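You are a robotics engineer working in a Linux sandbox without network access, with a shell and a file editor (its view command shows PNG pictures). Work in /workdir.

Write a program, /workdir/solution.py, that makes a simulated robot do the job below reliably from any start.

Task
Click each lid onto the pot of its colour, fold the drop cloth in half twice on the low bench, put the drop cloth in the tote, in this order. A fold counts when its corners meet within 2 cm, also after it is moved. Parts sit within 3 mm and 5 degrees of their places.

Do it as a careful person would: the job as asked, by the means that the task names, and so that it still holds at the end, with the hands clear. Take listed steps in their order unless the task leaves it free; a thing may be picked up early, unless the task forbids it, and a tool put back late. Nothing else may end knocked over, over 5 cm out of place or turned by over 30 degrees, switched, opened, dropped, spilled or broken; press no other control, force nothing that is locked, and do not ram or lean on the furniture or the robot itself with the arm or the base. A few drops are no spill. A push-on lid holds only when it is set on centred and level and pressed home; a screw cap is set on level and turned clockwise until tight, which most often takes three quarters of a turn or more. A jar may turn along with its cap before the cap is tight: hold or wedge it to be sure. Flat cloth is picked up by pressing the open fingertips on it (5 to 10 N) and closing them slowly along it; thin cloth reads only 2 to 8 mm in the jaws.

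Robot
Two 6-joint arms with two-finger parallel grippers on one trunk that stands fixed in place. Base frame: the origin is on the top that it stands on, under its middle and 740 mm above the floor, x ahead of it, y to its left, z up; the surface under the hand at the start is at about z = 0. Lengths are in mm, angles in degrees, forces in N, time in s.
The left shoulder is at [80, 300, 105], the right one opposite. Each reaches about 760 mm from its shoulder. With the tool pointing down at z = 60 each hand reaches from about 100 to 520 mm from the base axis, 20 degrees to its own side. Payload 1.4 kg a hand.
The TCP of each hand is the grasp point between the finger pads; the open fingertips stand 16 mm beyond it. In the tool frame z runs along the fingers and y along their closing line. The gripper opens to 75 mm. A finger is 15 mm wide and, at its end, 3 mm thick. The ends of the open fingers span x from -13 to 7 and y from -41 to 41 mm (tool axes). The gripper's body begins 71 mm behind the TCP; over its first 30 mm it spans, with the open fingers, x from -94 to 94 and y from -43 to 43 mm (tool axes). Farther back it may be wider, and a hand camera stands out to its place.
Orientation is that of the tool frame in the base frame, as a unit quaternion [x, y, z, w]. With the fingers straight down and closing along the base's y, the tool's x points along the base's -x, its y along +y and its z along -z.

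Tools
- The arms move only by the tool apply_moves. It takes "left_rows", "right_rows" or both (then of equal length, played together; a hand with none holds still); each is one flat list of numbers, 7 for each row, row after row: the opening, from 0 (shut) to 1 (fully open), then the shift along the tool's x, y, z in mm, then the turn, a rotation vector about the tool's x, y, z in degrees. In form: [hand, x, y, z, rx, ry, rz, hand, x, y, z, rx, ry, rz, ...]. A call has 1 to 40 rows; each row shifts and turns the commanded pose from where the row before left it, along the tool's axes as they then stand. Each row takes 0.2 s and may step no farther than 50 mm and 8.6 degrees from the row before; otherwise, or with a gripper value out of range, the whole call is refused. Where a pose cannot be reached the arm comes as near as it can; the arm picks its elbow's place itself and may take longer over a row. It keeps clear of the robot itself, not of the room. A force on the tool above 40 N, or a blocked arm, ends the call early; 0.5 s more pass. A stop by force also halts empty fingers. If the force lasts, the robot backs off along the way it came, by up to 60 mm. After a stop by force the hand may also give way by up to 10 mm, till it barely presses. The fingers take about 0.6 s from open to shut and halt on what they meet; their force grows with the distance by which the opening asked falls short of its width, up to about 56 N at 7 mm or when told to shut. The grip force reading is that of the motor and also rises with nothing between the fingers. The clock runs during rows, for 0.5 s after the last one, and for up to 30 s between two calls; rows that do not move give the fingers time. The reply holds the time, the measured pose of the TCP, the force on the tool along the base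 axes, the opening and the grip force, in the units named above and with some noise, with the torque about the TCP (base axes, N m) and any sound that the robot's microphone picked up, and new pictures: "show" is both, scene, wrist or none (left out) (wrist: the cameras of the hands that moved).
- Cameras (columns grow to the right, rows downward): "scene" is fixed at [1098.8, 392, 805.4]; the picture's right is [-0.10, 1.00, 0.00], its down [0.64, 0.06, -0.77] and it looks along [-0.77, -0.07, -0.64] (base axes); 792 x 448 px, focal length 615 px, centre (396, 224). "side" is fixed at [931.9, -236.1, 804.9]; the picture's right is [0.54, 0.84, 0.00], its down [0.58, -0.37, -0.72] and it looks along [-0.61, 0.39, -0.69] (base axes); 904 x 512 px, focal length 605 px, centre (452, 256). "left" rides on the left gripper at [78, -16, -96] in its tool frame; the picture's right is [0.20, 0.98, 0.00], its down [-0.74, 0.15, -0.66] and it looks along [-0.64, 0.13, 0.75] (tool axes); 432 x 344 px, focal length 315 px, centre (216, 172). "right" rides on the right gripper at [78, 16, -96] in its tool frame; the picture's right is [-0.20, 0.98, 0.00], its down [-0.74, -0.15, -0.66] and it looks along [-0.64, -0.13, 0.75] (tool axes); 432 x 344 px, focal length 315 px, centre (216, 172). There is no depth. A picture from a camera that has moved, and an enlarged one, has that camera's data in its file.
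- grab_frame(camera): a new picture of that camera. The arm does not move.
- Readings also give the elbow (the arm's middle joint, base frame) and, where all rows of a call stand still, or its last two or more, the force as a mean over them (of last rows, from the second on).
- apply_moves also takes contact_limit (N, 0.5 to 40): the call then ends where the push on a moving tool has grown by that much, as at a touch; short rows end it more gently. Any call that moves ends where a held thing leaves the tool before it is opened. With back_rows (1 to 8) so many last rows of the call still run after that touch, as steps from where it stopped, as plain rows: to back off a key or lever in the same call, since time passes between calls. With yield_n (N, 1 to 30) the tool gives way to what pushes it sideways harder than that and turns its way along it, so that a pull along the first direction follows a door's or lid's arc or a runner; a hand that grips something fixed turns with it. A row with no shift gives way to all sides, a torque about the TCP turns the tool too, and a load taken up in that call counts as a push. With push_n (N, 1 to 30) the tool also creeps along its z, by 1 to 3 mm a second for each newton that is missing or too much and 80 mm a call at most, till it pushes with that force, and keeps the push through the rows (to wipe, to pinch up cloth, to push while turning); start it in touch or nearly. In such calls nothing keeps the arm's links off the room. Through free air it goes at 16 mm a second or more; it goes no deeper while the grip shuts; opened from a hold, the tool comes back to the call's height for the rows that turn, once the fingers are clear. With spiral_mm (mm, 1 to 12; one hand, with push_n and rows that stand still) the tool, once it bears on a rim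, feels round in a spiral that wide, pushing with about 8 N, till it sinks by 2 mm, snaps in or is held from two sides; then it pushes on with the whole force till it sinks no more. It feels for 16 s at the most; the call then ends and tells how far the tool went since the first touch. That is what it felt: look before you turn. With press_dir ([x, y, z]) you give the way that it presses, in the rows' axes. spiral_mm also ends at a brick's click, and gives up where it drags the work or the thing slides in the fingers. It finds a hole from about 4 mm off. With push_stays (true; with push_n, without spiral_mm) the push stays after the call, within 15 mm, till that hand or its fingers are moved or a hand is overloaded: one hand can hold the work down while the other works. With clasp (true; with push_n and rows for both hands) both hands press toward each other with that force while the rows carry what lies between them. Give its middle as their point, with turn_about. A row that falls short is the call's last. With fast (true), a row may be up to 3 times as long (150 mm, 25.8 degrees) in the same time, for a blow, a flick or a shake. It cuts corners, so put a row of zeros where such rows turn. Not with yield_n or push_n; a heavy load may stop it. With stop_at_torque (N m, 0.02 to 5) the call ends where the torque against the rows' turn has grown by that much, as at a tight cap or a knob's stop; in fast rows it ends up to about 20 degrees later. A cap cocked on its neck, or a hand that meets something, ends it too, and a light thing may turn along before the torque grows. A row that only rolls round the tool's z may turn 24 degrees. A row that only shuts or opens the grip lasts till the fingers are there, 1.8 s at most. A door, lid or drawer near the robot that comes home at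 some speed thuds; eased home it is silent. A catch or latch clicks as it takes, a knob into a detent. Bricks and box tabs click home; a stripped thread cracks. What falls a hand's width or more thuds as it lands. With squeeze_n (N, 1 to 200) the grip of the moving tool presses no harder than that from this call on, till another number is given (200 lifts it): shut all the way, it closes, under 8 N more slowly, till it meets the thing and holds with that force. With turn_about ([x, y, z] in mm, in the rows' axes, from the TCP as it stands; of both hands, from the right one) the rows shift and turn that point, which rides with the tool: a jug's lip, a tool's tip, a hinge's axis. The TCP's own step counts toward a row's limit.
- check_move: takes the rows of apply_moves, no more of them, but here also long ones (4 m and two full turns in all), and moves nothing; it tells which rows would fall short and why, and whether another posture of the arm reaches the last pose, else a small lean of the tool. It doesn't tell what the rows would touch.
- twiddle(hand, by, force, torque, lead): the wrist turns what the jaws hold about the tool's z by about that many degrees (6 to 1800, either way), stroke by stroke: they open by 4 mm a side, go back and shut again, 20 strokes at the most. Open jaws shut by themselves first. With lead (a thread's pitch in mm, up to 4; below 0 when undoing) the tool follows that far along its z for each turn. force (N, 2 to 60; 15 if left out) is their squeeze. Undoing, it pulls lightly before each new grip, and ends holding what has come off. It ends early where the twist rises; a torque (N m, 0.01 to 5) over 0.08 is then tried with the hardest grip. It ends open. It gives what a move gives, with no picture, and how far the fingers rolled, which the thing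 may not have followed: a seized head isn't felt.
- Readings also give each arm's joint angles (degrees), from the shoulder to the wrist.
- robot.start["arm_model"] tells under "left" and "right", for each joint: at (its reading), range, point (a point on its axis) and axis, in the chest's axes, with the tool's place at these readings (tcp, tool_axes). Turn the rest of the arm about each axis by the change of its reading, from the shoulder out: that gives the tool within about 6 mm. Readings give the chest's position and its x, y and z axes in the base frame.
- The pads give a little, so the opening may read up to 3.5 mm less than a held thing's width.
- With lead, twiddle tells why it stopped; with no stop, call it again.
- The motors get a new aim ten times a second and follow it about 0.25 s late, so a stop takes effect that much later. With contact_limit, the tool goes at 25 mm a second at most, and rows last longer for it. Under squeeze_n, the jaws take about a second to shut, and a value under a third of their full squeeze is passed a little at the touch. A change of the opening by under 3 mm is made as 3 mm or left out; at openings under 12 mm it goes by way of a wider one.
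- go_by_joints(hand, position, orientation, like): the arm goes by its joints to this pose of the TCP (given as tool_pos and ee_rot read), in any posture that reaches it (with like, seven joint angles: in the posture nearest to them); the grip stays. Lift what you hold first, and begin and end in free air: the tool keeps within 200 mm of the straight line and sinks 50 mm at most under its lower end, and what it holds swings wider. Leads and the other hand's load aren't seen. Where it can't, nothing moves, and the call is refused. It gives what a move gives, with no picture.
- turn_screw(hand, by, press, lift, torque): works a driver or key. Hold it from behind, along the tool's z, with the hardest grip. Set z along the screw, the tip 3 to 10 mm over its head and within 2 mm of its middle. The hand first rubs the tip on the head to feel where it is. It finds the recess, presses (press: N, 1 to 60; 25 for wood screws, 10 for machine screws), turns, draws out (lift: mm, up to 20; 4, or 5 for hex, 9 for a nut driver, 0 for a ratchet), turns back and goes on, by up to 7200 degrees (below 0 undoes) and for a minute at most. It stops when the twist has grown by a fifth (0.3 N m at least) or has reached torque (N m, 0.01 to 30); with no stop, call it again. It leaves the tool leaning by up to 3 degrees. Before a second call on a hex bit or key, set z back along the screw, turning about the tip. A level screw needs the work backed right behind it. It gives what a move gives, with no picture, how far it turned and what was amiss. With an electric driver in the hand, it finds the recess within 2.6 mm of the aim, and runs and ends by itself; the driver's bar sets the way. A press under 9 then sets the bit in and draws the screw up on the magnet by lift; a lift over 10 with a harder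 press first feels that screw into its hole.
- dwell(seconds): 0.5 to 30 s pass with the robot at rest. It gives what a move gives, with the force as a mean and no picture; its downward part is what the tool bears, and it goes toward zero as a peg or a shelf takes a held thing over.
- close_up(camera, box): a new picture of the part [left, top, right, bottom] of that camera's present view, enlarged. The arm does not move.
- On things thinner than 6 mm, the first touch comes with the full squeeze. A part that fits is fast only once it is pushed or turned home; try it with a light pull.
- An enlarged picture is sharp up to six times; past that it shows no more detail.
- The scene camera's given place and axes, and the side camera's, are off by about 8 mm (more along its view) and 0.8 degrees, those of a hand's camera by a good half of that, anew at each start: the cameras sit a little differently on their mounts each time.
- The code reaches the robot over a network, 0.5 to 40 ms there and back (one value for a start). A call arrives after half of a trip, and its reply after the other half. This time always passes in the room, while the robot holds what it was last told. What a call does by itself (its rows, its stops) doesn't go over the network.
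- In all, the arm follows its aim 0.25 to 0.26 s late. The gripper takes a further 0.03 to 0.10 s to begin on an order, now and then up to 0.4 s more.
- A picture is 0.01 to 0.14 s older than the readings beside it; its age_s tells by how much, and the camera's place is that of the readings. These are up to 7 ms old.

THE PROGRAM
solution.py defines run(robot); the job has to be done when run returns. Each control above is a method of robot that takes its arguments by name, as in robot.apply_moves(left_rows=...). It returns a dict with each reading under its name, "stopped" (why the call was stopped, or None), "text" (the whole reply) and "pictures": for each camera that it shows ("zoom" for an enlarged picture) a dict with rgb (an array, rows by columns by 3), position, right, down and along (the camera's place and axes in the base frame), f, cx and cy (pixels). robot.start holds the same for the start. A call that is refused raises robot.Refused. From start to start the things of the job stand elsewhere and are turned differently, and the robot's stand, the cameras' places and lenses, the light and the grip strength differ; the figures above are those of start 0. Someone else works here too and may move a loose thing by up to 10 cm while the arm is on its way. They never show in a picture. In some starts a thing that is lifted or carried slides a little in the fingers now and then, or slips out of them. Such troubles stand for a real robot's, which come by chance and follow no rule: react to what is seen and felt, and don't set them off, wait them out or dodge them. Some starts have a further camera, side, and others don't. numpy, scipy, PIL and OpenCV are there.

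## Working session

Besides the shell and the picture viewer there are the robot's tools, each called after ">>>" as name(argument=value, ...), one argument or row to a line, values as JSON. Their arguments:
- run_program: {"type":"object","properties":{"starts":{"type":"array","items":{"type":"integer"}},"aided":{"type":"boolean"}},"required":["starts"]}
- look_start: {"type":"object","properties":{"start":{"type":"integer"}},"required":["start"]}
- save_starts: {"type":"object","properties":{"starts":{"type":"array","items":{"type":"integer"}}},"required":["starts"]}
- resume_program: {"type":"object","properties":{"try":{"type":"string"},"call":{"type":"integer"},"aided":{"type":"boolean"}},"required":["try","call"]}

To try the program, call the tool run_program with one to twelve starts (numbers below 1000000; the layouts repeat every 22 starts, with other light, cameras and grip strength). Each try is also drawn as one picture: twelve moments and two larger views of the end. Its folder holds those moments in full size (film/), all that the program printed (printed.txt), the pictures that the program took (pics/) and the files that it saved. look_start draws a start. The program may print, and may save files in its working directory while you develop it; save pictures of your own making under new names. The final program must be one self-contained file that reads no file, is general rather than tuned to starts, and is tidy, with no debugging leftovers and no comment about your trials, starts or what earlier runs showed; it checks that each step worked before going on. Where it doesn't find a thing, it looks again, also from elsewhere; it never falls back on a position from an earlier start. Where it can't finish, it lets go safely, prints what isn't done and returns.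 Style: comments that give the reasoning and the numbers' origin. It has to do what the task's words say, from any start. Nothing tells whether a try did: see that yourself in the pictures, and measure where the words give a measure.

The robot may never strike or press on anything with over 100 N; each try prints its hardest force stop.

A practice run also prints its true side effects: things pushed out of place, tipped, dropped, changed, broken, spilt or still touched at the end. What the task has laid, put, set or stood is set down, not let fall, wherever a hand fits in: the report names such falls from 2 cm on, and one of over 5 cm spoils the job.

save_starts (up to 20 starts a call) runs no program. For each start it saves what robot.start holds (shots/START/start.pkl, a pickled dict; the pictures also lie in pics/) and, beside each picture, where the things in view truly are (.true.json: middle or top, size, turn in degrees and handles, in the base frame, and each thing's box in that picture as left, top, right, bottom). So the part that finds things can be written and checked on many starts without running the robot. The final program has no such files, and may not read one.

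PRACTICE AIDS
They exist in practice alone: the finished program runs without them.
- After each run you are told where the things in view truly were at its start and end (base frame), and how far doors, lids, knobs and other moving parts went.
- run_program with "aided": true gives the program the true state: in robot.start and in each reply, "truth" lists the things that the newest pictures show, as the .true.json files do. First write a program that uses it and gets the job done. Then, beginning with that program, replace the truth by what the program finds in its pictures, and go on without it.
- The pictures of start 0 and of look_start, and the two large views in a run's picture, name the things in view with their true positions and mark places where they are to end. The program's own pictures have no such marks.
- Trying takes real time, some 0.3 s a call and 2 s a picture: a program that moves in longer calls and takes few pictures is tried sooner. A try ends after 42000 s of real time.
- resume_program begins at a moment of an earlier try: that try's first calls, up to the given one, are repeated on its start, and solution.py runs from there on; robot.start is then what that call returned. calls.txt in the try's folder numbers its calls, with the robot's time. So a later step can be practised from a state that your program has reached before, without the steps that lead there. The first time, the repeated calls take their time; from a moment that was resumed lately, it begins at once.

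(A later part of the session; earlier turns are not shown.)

View /workdir/view/a.png

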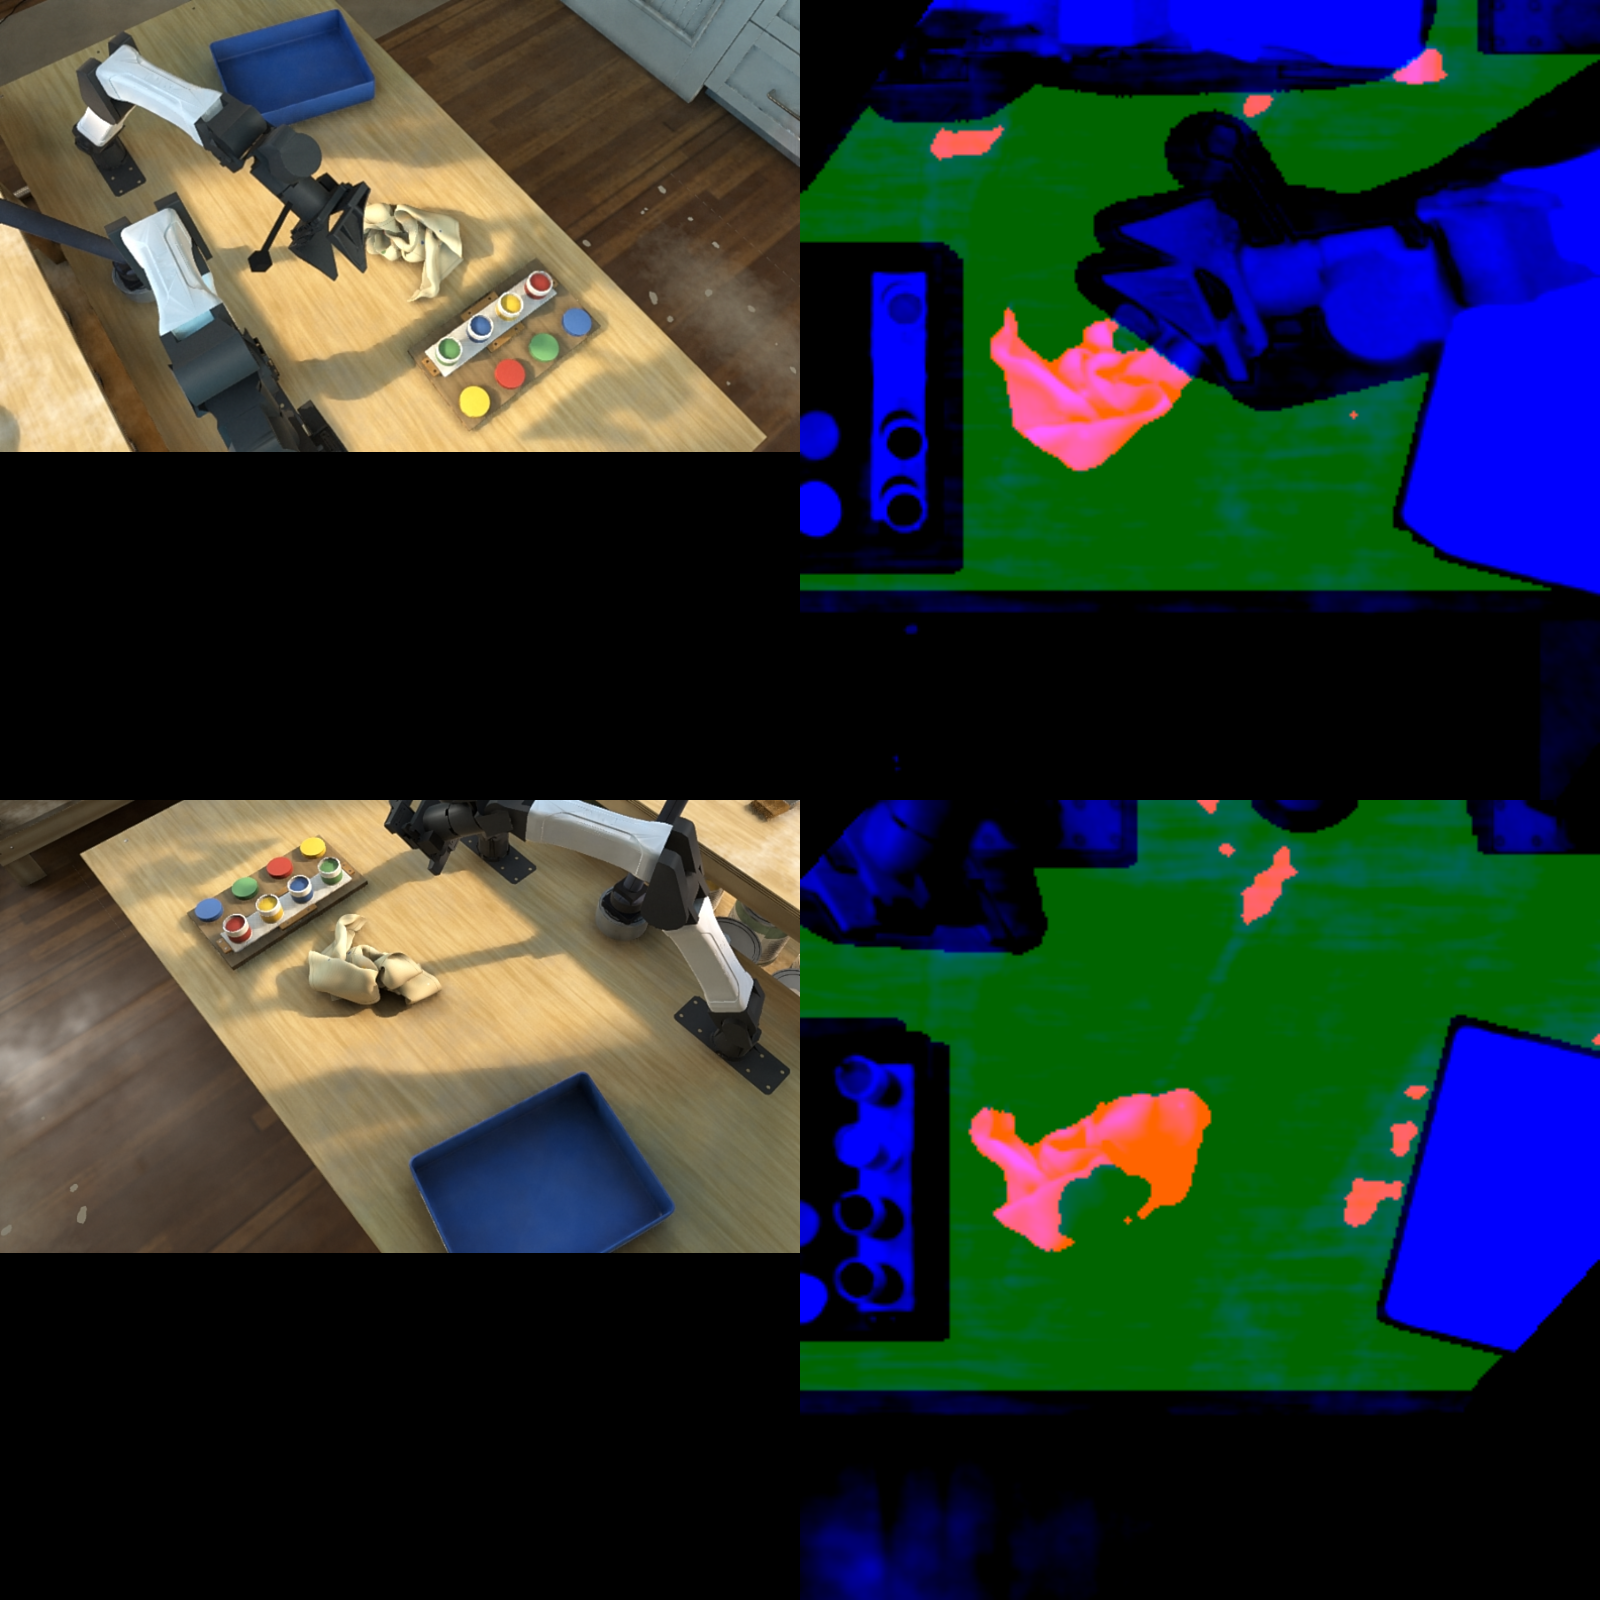

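```bash
cd /workdir && ls && wc -l src/*.py && cat src/a_core.py src/b_motion.py
```

```text
bak
build.py
dev
exp
mk.sh
pics
runs
shots
solution.py
src
start0
sub.py
truth.py
view
   307 src/a_core.py
   265 src/b_motion.py
   382 src/c_sight.py
   383 src/d_survey.py
   248 src/e_lids.py
   188 src/f_hands.py
   169 src/g_chart.py
   362 src/h_spread.py
    92 src/i_fold.py
  2396 total
import itertools
from functools import cached_property

import cv2
import numpy as np
from scipy.ndimage import binary_fill_holes, map_coordinates
from scipy.spatial.transform import Rotation

# ----------------------------------------------------------------------------
# Geometry (mm and radians; base frame, the bench top is z = 0)
# ----------------------------------------------------------------------------

DEG = np.pi / 180
UP = np.array([0.0, 0.0, 1.0])
DOWN = np.diag([-1.0, 1.0, -1.0])  # tool axes: fingers down, closing along y


class Trouble(Exception):
    """A step has not worked; the text says why."""


def unit(v):
    v = np.asarray(v, float)
    return v / np.maximum(np.linalg.norm(v, axis=-1, keepdims=True), 1e-9)


def norm(v):
    return np.linalg.norm(v, axis=-1)


def turn(axis, angle):
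    """Rotation matrices about coordinate axis 0, 1 or 2."""
    angle = np.asarray(angle, float)
    i, j = (axis + 1) % 3, (axis + 2) % 3
    m = np.zeros(angle.shape + (3, 3))
    m[..., axis, axis] = 1
    m[..., i, i] = m[..., j, j] = np.cos(angle)
    m[..., j, i] = np.sin(angle)
    m[..., i, j] = -np.sin(angle)
    return m


def from_rotvec(v):
    return Rotation.from_rotvec(v).as_matrix()


def to_rotvec(m):
    return Rotation.from_matrix(m).as_rotvec()


def heading(v):
    v = np.asarray(v, float)
    return np.arctan2(v[..., 1], v[..., 0])


def along(angle):
    """Level unit vectors with these headings."""
    angle = np.asarray(angle, float)
    return np.stack([np.cos(angle), np.sin(angle), 0 * angle], -1)


def wrap(angle):
    return (angle + np.pi) % (2 * np.pi) - np.pi


def at_height(p, z):
    p = np.asarray(p, float)
    return np.stack([p[..., 0], p[..., 1], z + 0 * p[..., 0]], -1)


def tool_axes(yaw, lean=0.0, swing=0.0):
    """The hand turned by yaw about the vertical, its tips leant ahead about the
    closing line and swung sideways."""
    return turn(2, yaw) @ turn(1, -np.asarray(lean, float)) @ turn(0, swing) @ DOWN


def grid(*axes):
    return [a.ravel() for a in np.meshgrid(*axes, indexing="ij")]


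def box_corners(centre, half):
    signs = np.array(list(itertools.product((-1, 1), repeat=3)))
    return np.asarray(centre, float) + signs * half


class Unknown:
    """Numbers for the pictures to settle: what is expected, and how far off they may be."""

    def __init__(self, give, expected=0.0):
        self.give = np.array(give, float)
        self.expected = np.zeros(len(give)) + expected
        self.value = self.expected.copy()


class View:
    """A picture with its pinhole camera; axes has the rows right, down, along."""

    def __init__(self, picture):
        self.rgb = picture["rgb"]
        self.size = np.array(self.rgb.shape[1::-1])
        self.f = picture["f"]
        self.centre = np.array([picture["cx"], picture["cy"]]) - 0.5
        u, _, v = np.linalg.svd([picture["right"], picture["down"], picture["along"]])
        self.told = np.array(picture["position"], float), u @ v
        self.place, self.axes = self.told

    def pixel(self, points):
        q = (np.asarray(points, float) - self.place) @ self.axes.T
        return self.centre + self.f * q[..., :2] / np.maximum(q[..., 2:], 1.0)

    def ray(self, pixels):
        xy = (np.asarray(pixels, float) - self.centre) / self.f
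        return unit(np.concatenate([xy, np.ones_like(xy[..., :1])], -1) @ self.axes)

    def on_level(self, pixels, z):
        d = self.ray(pixels)
        return self.place + d * ((z - self.place[2]) / np.minimum(d[..., 2], -1e-3))[..., None]

    def shows(self, points, border=2):
        u = self.pixel(points)
        return np.all((u > border) & (u < self.size - 1 - border), -1)

    def sample(self, image, points):
        """The image's values at these places in the room, 0 outside the picture."""
        u = self.pixel(points)
        return map_coordinates(image, [u[..., 1], u[..., 0]], order=1)

    def mm_per_pixel(self, point):
        return norm(point - self.place) / self.f


# ----------------------------------------------------------------------------
# One arm: kinematics, the error of its readings, its bulk
# ----------------------------------------------------------------------------

# Link sizes from robot.start["arm_model"]. The six angles are base yaw, shoulder,
# elbow, wrist pitch, wrist swing and roll, all 0 with the upper arm upright and
# the fingers down.
SHOULDER_OUT, UPPER_ARM, FOREARM, WRIST_DROP = 20.0, 264.0, np.array([245.0, 0, 60]), 74.0
WRIST_TO_TCP = np.array([44.0, 0, 166.3])
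TIP = np.array([3.0, 0, 16])  # middle of the fingers' ends, tool axes
JAW = 75.0
# Joint springs in N mm per radian, from motor torque over lag when pressing.
STIFFNESS = np.array([80.0, 80, 80, 10, 10, 10]) * 1000
BACKLASH = 0.25 * DEG  # of the base joint, behind its encoder
USUAL_POSTURE = np.array([0, 22, -10, -12, 0, 0]) * DEG


class Arm:
    def __init__(self, name, reply):
        self.name = name
        self.side = 1 if name == "left" else -1
        yaw = sorted([148 * self.side, -173 * self.side])
        # The elbow is kept 12 degrees short of straight, where the arm is singular.
        self.low = np.array([yaw[0], -88, -64, -178, -88, -118]) * DEG
        self.high = np.array([yaw[1], 118, 85, -2, 88, 118]) * DEG
        # Found by the survey: joint offsets (6), their slopes over the angle (6), the shift (3)
        # and turn (3) of the camera on its mount, and the TCP's error in the usual posture (3).
        # That error is small however large the offsets are, so they shift the base against it.
        self.errors = Unknown(np.repeat([3 * DEG, 0.7 * DEG, 5, 0.5 * DEG, 5], [6, 6, 3, 3, 3]))
        self.lever = np.zeros((3, 6))
        self.lever = self.jacobian(USUAL_POSTURE, self.forward(USUAL_POSTURE)[0])
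        self.blur = 6.0  # how far the fingers may be from where its camera expects them
        self.local = np.zeros(6)  # what the latest close look adds to the error model
        self.slack = 0.0
        self.read(reply)
        self.aim = self.reading.copy()  # what the motors are told
        self.lead = np.zeros(6)  # the part of the aim that only overcomes friction
        self.grip = min(self.opening / JAW, 1.0)
        self.wish = DOWN  # the tool's axes while it carries cloth, as far as the joints allow
        self.hold = None  # how it holds the cloth
        self.dropped = self.base  # where it last let go of the cloth

    @property
    def drift(self):
        return self.errors.value[18:] - self.lever @ self.errors.value[:6]

    @property
    def base(self):
        return self.drift + [60, 300 * self.side, 105]

    def read(self, reply):
        place = reply[self.name + "_tool_pos"] + self.drift
        axes = Rotation.from_quat(reply[self.name + "_ee_rot"]).as_matrix()
        self.reading = self.inverse(place, axes, clip=True)
        self.opening = reply[self.name + "_opening"]
        self.squeeze = reply[self.name + "_gripper_force"]

    def chain(self, q):
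        """Points on the six joints and the TCP, the joints' axes, and the tool's axes."""
        q = np.asarray(q, float)
        r1 = turn(2, q[..., 0])
        r2 = r1 @ turn(1, q[..., 1])
        r3 = r2 @ turn(1, q[..., 2])
        r4 = r3 @ turn(1, q[..., 3])
        r5 = r4 @ turn(0, q[..., 4])
        tool = r5 @ turn(2, q[..., 5]) @ DOWN
        base = self.base
        shoulder = base + SHOULDER_OUT * r1[..., 0]
        elbow = shoulder + UPPER_ARM * r2[..., 2]
        pitch = elbow + r3 @ FOREARM
        wrist = pitch - WRIST_DROP * r4[..., 2]
        points = [base + 0 * wrist, shoulder, elbow, pitch, wrist, wrist,
                  wrist + tool @ WRIST_TO_TCP]
        axes = [r1[..., 2], r1[..., 1], r1[..., 1], r1[..., 1], r4[..., 0], r5[..., 2]]
        return np.stack(points, -2), np.stack(axes, -2), tool

    def forward(self, q):
        points, _, tool = self.chain(q)
        return points[..., 6, :], tool

    def inverse(self, place, tool, clip=False):
        """Joint angles, elbow up, for TCP poses; NaN where the arm is too short."""
        wrist = place - tool @ WRIST_TO_TCP - self.base
        yaw = heading(wrist)
        m = turn(2, -yaw) @ tool @ DOWN
        pitch = np.arctan2(m[..., 0, 2], m[..., 2, 2])
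        out = norm(wrist[..., :2]) - SHOULDER_OUT + WRIST_DROP * np.sin(pitch)
        up = wrist[..., 2] + WRIST_DROP * np.cos(pitch)
        fore = norm(FOREARM)
        cos = (out ** 2 + up ** 2 - UPPER_ARM ** 2 - fore ** 2) / (2 * UPPER_ARM * fore)
        bend = np.arccos(np.clip(cos, -1, 1))
        if not clip:
            bend = np.where(np.abs(cos) > 1, np.nan, bend)
        shoulder = np.arctan2(out, up) - np.arctan2(fore * np.sin(bend),
                                                    UPPER_ARM + fore * np.cos(bend))
        elbow = bend - np.arctan2(FOREARM[0], FOREARM[2])
        return np.stack([yaw, shoulder, elbow, pitch - shoulder - elbow,
                         np.arcsin(np.clip(-m[..., 1, 2], -1, 1)),
                         np.arctan2(m[..., 1, 0], m[..., 1, 1])], -1)

    def for_tip(self, tip, tool):
        return self.inverse(tip - tool @ TIP, tool)

    def true_angles(self, reading):
        offset, slope = self.errors.value[:12].reshape(2, 6)
        return reading + offset + slope * (reading - USUAL_POSTURE)

    def read_angles(self, q):
        offset, slope = self.errors.value[:12].reshape(2, 6)
        return (q - self.local - offset + slope * USUAL_POSTURE) / (1 + slope)

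    @property
    def q(self):
        """Where the links truly are."""
        return self.true_angles(self.reading) + self.local - [self.slack, 0, 0, 0, 0, 0]

    @property
    def pose(self):
        return self.forward(self.q)

    @property
    def tip(self):
        place, tool = self.pose
        return place + tool @ TIP

    def room_in_joints(self, q):
        """The least angle to a joint's end; negative where q is out of reach."""
        reading = self.read_angles(q)
        room = np.minimum(reading - self.low, self.high - reading).min(-1)
        return np.where(np.isnan(room), -1.0, room)

    def friction(self, q):
        """How far each joint trails a slow aim. Measured by moving to and fro: the
        shoulder's share grows with the arm's reach, as its load does."""
        reach = norm((self.chain(q)[0][..., 3, :] - self.base)[..., :2])
        trail = np.zeros(np.shape(q)) + [0.2, 0, 0.8, 0.8, 0.9, 0.8]
        trail[..., 1] = np.clip(reach / 500 + 0.3, 0.5, 1.4)
        return trail * DEG

    def jacobian(self, q, point):
        points, axes, _ = self.chain(q)
        return np.cross(axes, point - points[:6]).T

    def hand_bulk(self, opening):
        """Spheres (x, y, z, radius; tool axes) that fill fingers, body and camera."""
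        spheres = [(78, -16 * self.side, -100, 17), (40, -8 * self.side, -110, 10),
                   (-44, 0, -105, 34), (-44, 0, -150, 34)]
        for sign in (-1, 1):
            # A finger is a wedge: (z, its two edges in x, its thickness).
            for z, back, front, thick in ((14.5, 0, 5, 3), (6, -6, 5, 5), (-4, -13, 4, 7),
                                          (-18, -23, 2, 11), (-35, -36, -2, 18),
                                          (-55, -62, -8, 26)):
                for x in (back, front):
                    spheres.append((x, sign * (opening + thick) / 2, z, thick / 2))
            spheres += [(x, sign * y, -80, 13) for x in (-80, -45, -10)
                        for y in (20, max(40, opening / 2 + 22))]
        return np.array(spheres, float)

    def bulk(self, q, opening=None):
        """Centres and radii of spheres that fill the arm; the links' come first."""
        points, axes, tool = self.chain(q)
        shoulder, elbow, pitch, wrist = (points[..., i, :] for i in (1, 2, 3, 4))
        links = [shoulder + (elbow - shoulder) * t for t in (0, 0.25, 0.5, 0.75, 1)]
        links += [elbow + (pitch - elbow) * t for t in (0.25, 0.5, 0.75, 1)]
        links += [wrist, wrist + 50 * axes[..., 4, :]]
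        hand = self.hand_bulk(self.grip * JAW if opening is None else opening)
        placed = points[..., 6:, :] + hand[:, :3] @ np.swapaxes(tool, -1, -2)
        radii = np.r_[50, 40, 40, 42, 52, 45, 42, 42, 48, 36, 36, hand[:, 3]]
        return np.concatenate([np.stack(links, -2), placed], -2), radii


LINK_SPHERES = 11
# The spheres of Arm.bulk in convex groups: links, the hand's body, then the two fingers.
ARM_PARTS = [np.r_[0:5], np.r_[4:9], np.r_[8:11], np.r_[9:11, 13:15, 27:33, 45:51],
             np.r_[11:13], np.r_[15:27], np.r_[33:45]]



# ----------------------------------------------------------------------------
# Moving the arms
# ----------------------------------------------------------------------------

ROW_SHIFT, ROW_TURN = 49.0, 8.4 * DEG  # just under what apply_moves allows


def joint_line(q0, q1):
    steps = int(np.abs(q1 - q0).max() / (1.5 * DEG)) + 2
    return np.linspace(q0, q1, steps)


def pose_line(pose0, pose1, steps=None):
    """Places and tool axes on the straight way between two poses."""
    (p0, r0), (p1, r1) = pose0, pose1
    rotvec = to_rotvec(r0.T @ r1)
    steps = steps or int(max(norm(p1 - p0) / 5, norm(rotvec) / (1.5 * DEG))) + 2
    t = np.linspace(0, 1, steps)[:, None]
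    return p0 + (p1 - p0) * t, r0 @ from_rotvec(rotvec * t)


def box_distance(points, centre, yaw, half):
    local = np.abs((points - centre) @ turn(2, yaw)) - half
    return norm(np.maximum(local, 0)) + np.minimum(local.max(-1), 0)


def post_distance(points, centre, radius, top):
    """Distance to an upright cylinder that stands on the bench."""
    out = norm(points[..., :2] - centre[:2]) - radius
    up = points[..., 2] - top
    return np.hypot(np.maximum(out, 0), np.maximum(up, 0)) + np.minimum(np.maximum(out, up), 0)


class Mover:
    """Plays paths of true joint angles, and knows what the arms may run into."""

    def __init__(self, robot):
        self.robot = robot
        self.reply = robot.start
        self.left, self.right = Arm("left", robot.start), Arm("right", robot.start)
        self.arms = (self.left, self.right)
        self.things = []  # each has a method distance(points)
        self.sounds = ""
        self.stop = None  # why the robot last stopped on its way

    def other(self, arm):
        return self.right if arm is self.left else self.left

    # -- clearance ------------------------------------------------------------

    def clearance(self, arm, q, opening=None, ignore=(), touch=0.0):
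        """The arm's least gap to the things, the bench and the robot's fixed parts. The
        fingertips' gap to the bench counts as wider by touch."""
        q = np.nan_to_num(q)
        centres, radii = arm.bulk(q, opening)
        gap = centres[..., 2] + touch * (radii < 6)
        for thing in self.things:
            if thing not in ignore:
                gap = np.minimum(gap, thing.distance(centres))
        # The trunk is a post on a foot. A higher bench with bottles stands behind it. The
        # radii include the 25 mm or so by which check_move keeps off the robot's own parts.
        origin = np.zeros(3)
        gap = np.minimum(gap, post_distance(centres, origin, 85, 115))
        gap = np.minimum(gap, post_distance(centres, origin, 50, 1500))
        gap = np.minimum(gap, centres[..., 0] + 140)
        gap = np.minimum(gap, post_distance(centres, self.other(arm).base, 75, 170))
        own = post_distance(centres[..., LINK_SPHERES:, :], arm.base, 78, 170)
        upper = norm(centres[..., LINK_SPHERES:, None, :] - centres[..., None, 1:4, :])
        own = np.minimum(own, upper.min(-1) - 62)
        # The two spheres at the shoulder never leave the arm's own foot.
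        return np.minimum((gap - radii)[..., 2:].min(-1), (own - radii[LINK_SPHERES:]).min(-1))

    def gap_between(self, arm, q, q_other=None):
        """The least gap between this arm at q and the other one."""
        other = self.other(arm)
        a, ra = arm.bulk(np.nan_to_num(q))
        b, rb = other.bulk(other.q if q_other is None else np.nan_to_num(q_other))
        keep = (ra > 8) | (ra < 2)  # the fingers' middles add nothing here
        d = norm(a[..., keep, None, :] - b[..., None, keep, :]) - ra[keep, None] - rb[keep]
        return d.min((-1, -2)) - 30  # the robot refuses to bring its arms nearer

    def is_free(self, arm, q, gap=15.0, **options):
        q = np.asarray(q)
        free = np.atleast_1d(arm.room_in_joints(q) > 2.5 * DEG)
        q = np.atleast_2d(q)
        if free.any():
            free[free] = self.clearance(arm, q[free], **options) > gap
        if free.any():
            free[free] = self.gap_between(arm, q[free]) > 15
        return free

    # -- playing rows ---------------------------------------------------------

    def send(self, aims, grips=None, **options):
        """Takes each arm's aims, one a row. False if the robot stopped on the way."""
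        count = len(next(iter(aims.values())))
        poses = {arm: arm.forward(np.vstack([arm.aim, aims[arm]])) for arm in aims}
        rows = {arm: [] for arm in aims}
        stride = 3 if options.get("fast") else 1
        for k in range(count):
            steps = {arm: (p[k + 1] - p[k], to_rotvec(r[k].T @ r[k + 1]))
                     for arm, (p, r) in poses.items()}
            parts = int(max(max(norm(shift) / ROW_SHIFT, norm(rotvec) / ROW_TURN)
                            for shift, rotvec in steps.values()) / stride) + 1
            for arm, (shift, rotvec) in steps.items():
                if grips and arm in grips:
                    arm.grip = float(np.clip(grips[arm][k], 0, 1))
                for i in range(parts):
                    axes = poses[arm][1][k] @ from_rotvec(rotvec * i / parts)
                    rows[arm].append([arm.grip, *(shift @ axes / parts), *(rotvec / parts / DEG)])
        for first in range(0, len(next(iter(rows.values()))), 40):
            self.take(self.robot.apply_moves(**{
                arm.name + "_rows": np.round(rows[arm][first:first + 40], 4).ravel().tolist()
                for arm in rows}, **options))
            if self.reply["stopped"] or "out of reach" in self.reply["text"]:
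                self.stop = self.reply["stopped"] or "out of reach"
                for arm in aims:
                    self.reset_aim(arm)
                return False
        for arm in aims:
            arm.aim = np.array(aims[arm][-1])
        return True

    def reset_aim(self, arm):
        """After a stop the robot's own aim is unknown. Going to where the hand is sets it."""
        try:
            self.take(self.robot.go_by_joints(
                hand=arm.name, position=self.reply[arm.name + "_tool_pos"],
                orientation=self.reply[arm.name + "_ee_rot"]))
        except self.robot.Refused:
            pass
        arm.aim, arm.lead = arm.reading.copy(), np.zeros(6)

    def take(self, reply):
        self.reply = reply
        self.sounds += " ".join(line for line in reply["text"].split("\n") if "heard" in line)
        for arm in self.arms:
            arm.read(reply)

    def follow(self, paths, speed=180.0, rest=0):
        """Plays paths of true joint angles (of equal length) together, at this speed of
        the TCP in mm/s, easing in and out. Each joint's aim leads by its friction."""
        cost = 0
        for arm, path in paths.items():
            if arm.room_in_joints(path).min() < min(arm.room_in_joints(arm.q), 0) - 0.5 * DEG:
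                raise Trouble(f"the {arm.name} arm cannot reach")
            place, tool = arm.forward(path)
            angle = norm(to_rotvec(np.swapaxes(tool[:-1], 1, 2) @ tool[1:]))
            angle = np.maximum(angle, np.abs(np.diff(path, axis=0)).max(1) / 1.5)
            cost = np.maximum(cost, np.maximum(norm(np.diff(place, axis=0)) / (0.2 * speed),
                                               angle / (DEG * np.clip(speed / 25, 3, 7.5))))
        cost = np.r_[0, np.cumsum(cost + 1e-9)]
        count = int(cost[-1] + 2.5)
        pace = np.minimum(1, np.minimum(np.arange(1, count + 1) / 2, np.arange(count, 0, -1) / 3))
        marks = np.cumsum(pace) / pace.sum() * cost[-1]
        aims = {}
        for arm, path in paths.items():
            wanted = arm.read_angles(np.stack([np.interp(marks, cost, j) for j in path.T], 1))
            trail = arm.friction(wanted)
            trail[:, 0] += BACKLASH
            now = arm.reading - [arm.slack, 0, 0, 0, 0, 0]
            # What friction does not explain of the present lag is sag; it holds nearby.
            sag = np.clip(arm.aim - arm.reading - arm.lead, -1.5 * DEG, 1.5 * DEG)
            leads = []
            for step, most in zip(np.diff(np.vstack([now, wanted]), axis=0), trail):
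                # The lead builds up over the first half degree of a joint's travel.
                arm.lead = np.clip(arm.lead + 4 * step, -most, most)
                arm.slack = np.clip(arm.slack + 4 * step[0], -BACKLASH, BACKLASH)
                leads.append(arm.lead)
            fade = np.exp(-norm(wanted - now) / (40 * DEG))[:, None]
            aims[arm] = np.clip(wanted + leads + sag * fade, arm.low, arm.high)
            aims[arm] = np.vstack([aims[arm]] + [aims[arm][-1]] * rest)
        return self.send(aims)

    def wait(self, arm, rows=2):
        return self.send({arm: [arm.aim] * rows})

    def set_jaws(self, openings, rows=1):
        """Brings the jaws of these arms to these widths in so many rows."""
        grips = {arm: np.linspace(arm.grip, width / JAW, rows + 1)[1:]
                 for arm, width in openings.items()}
        return self.send({arm: [arm.aim] * rows for arm in openings}, grips)

    def straight(self, arm, place, tool=None, speed=120.0, rest=0):
        pose = arm.pose
        line = pose_line(pose, (place, pose[1] if tool is None else tool))
        return self.follow({arm: arm.inverse(*line)}, speed, rest)

    def nudge(self, arm, shift):
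        """A small, exact shift of the fingertips by the three big joints. A joint that turns
        back must first wind its spring through the friction; that is done in parts, so that
        it does not overshoot."""
        step = np.linalg.solve(arm.jacobian(arm.q, arm.tip)[:, :3], shift)
        step[np.abs(step) < 0.04 * DEG] = 0
        way, most = np.sign(step), arm.friction(arm.q)[:3] + [BACKLASH, 0, 0]
        wound = way * arm.lead[:3] / most
        lead = np.where(way == 0, arm.lead[:3], way * most * np.clip(wound + 0.25, 0.25, 1))
        start, before = arm.aim, arm.reading
        aim = start + np.r_[0.9 * step + lead - arm.lead[:3], 0, 0, 0]
        played = self.send({arm: [start + (aim - start) * t for t in (0.5, 0.85, 1, 1)]})
        moved = (arm.reading - before)[:3]
        slack = np.clip(arm.slack + moved[0], -BACKLASH, BACKLASH)
        moved[0] -= slack - arm.slack
        arm.slack = slack
        arm.lead[:3] = np.where(way * moved > 0.05 * DEG, way * most,
                                np.clip(lead + 0.9 * step, -most, most))
        return played

    def settle(self, arm, tip, tolerance=1.5, tries=4):
        for _ in range(tries):
            error = tip - arm.tip
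            pushing = norm(self.reply[arm.name + "_force"]) > 12
            if norm(error) < tolerance or pushing or not self.nudge(arm, error):
                break

    def bear(self, arm, force, rest_aim, rows=3):
        """Winds the joints' springs so that the fingertips push with just this force. A
        plain shift of the soft arm into the work would also drag it sideways."""
        aim = rest_aim + arm.jacobian(arm.q, arm.tip).T @ force / STIFFNESS
        return self.send({arm: np.linspace(arm.aim, aim, rows + 1)[1:]})

    # -- free travel ----------------------------------------------------------

    def route(self, arm, goal):
        """A clear path to the goal: the straight one in the joints, or over postures
        with the hand raised and drawn in."""
        start = arm.q

        def wide_enough(gaps, way):
            """25 mm, or near an end of the way as much as is there."""
            ends = np.minimum(gaps[0] + 0.1 * way, max(gaps[-1], 4) + 0.1 * (way[-1] - way))
            return np.all(gaps > np.minimum(25, ends - 4))

        def raised(q, shoulder, elbow):
            pitch = min(-8 * DEG, q[1:4].sum() - (shoulder + elbow) * DEG)
            return np.r_[q[0], shoulder * DEG, elbow * DEG, pitch, 0.5 * q[4], q[5]]

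        def lifted(q, by):
            return q - np.array([0, by, by, -by / 2, 0, 0]) * DEG

        options = [[]]
        for by in (6, 12, 20):
            options += [[lifted((start + goal) / 2, by)], [lifted(start, by), lifted(goal, by)]]
        for posture in ((0, -15), (-20, 0), (-35, 15)):
            high = [raised(start, *posture), raised(goal, *posture)]
            options += [high, [lifted(start, 8), *high, lifted(goal, 8)]]
        for vias in options:
            stops = [start, *(np.clip(v, arm.low + 6 * DEG, arm.high - 6 * DEG) for v in vias), goal]
            path = np.vstack([joint_line(a, b) for a, b in zip(stops, stops[1:])])
            way = np.r_[0, np.cumsum(norm(np.diff(arm.forward(path)[0], axis=0)))]
            if (wide_enough(self.clearance(arm, path), way)
                    and wide_enough(self.gap_between(arm, path), way)):
                return path
        return None

    def travel(self, arm, goal, speed=240.0, rest=0):
        for _ in range(2):
            path = self.route(arm, goal)
            if path is None:
                raise Trouble(f"no clear way for the {arm.name} arm")
            if self.follow({arm: path}, speed, rest):
                return
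        raise Trouble(f"the {arm.name} arm was stopped: {self.stop}")
```

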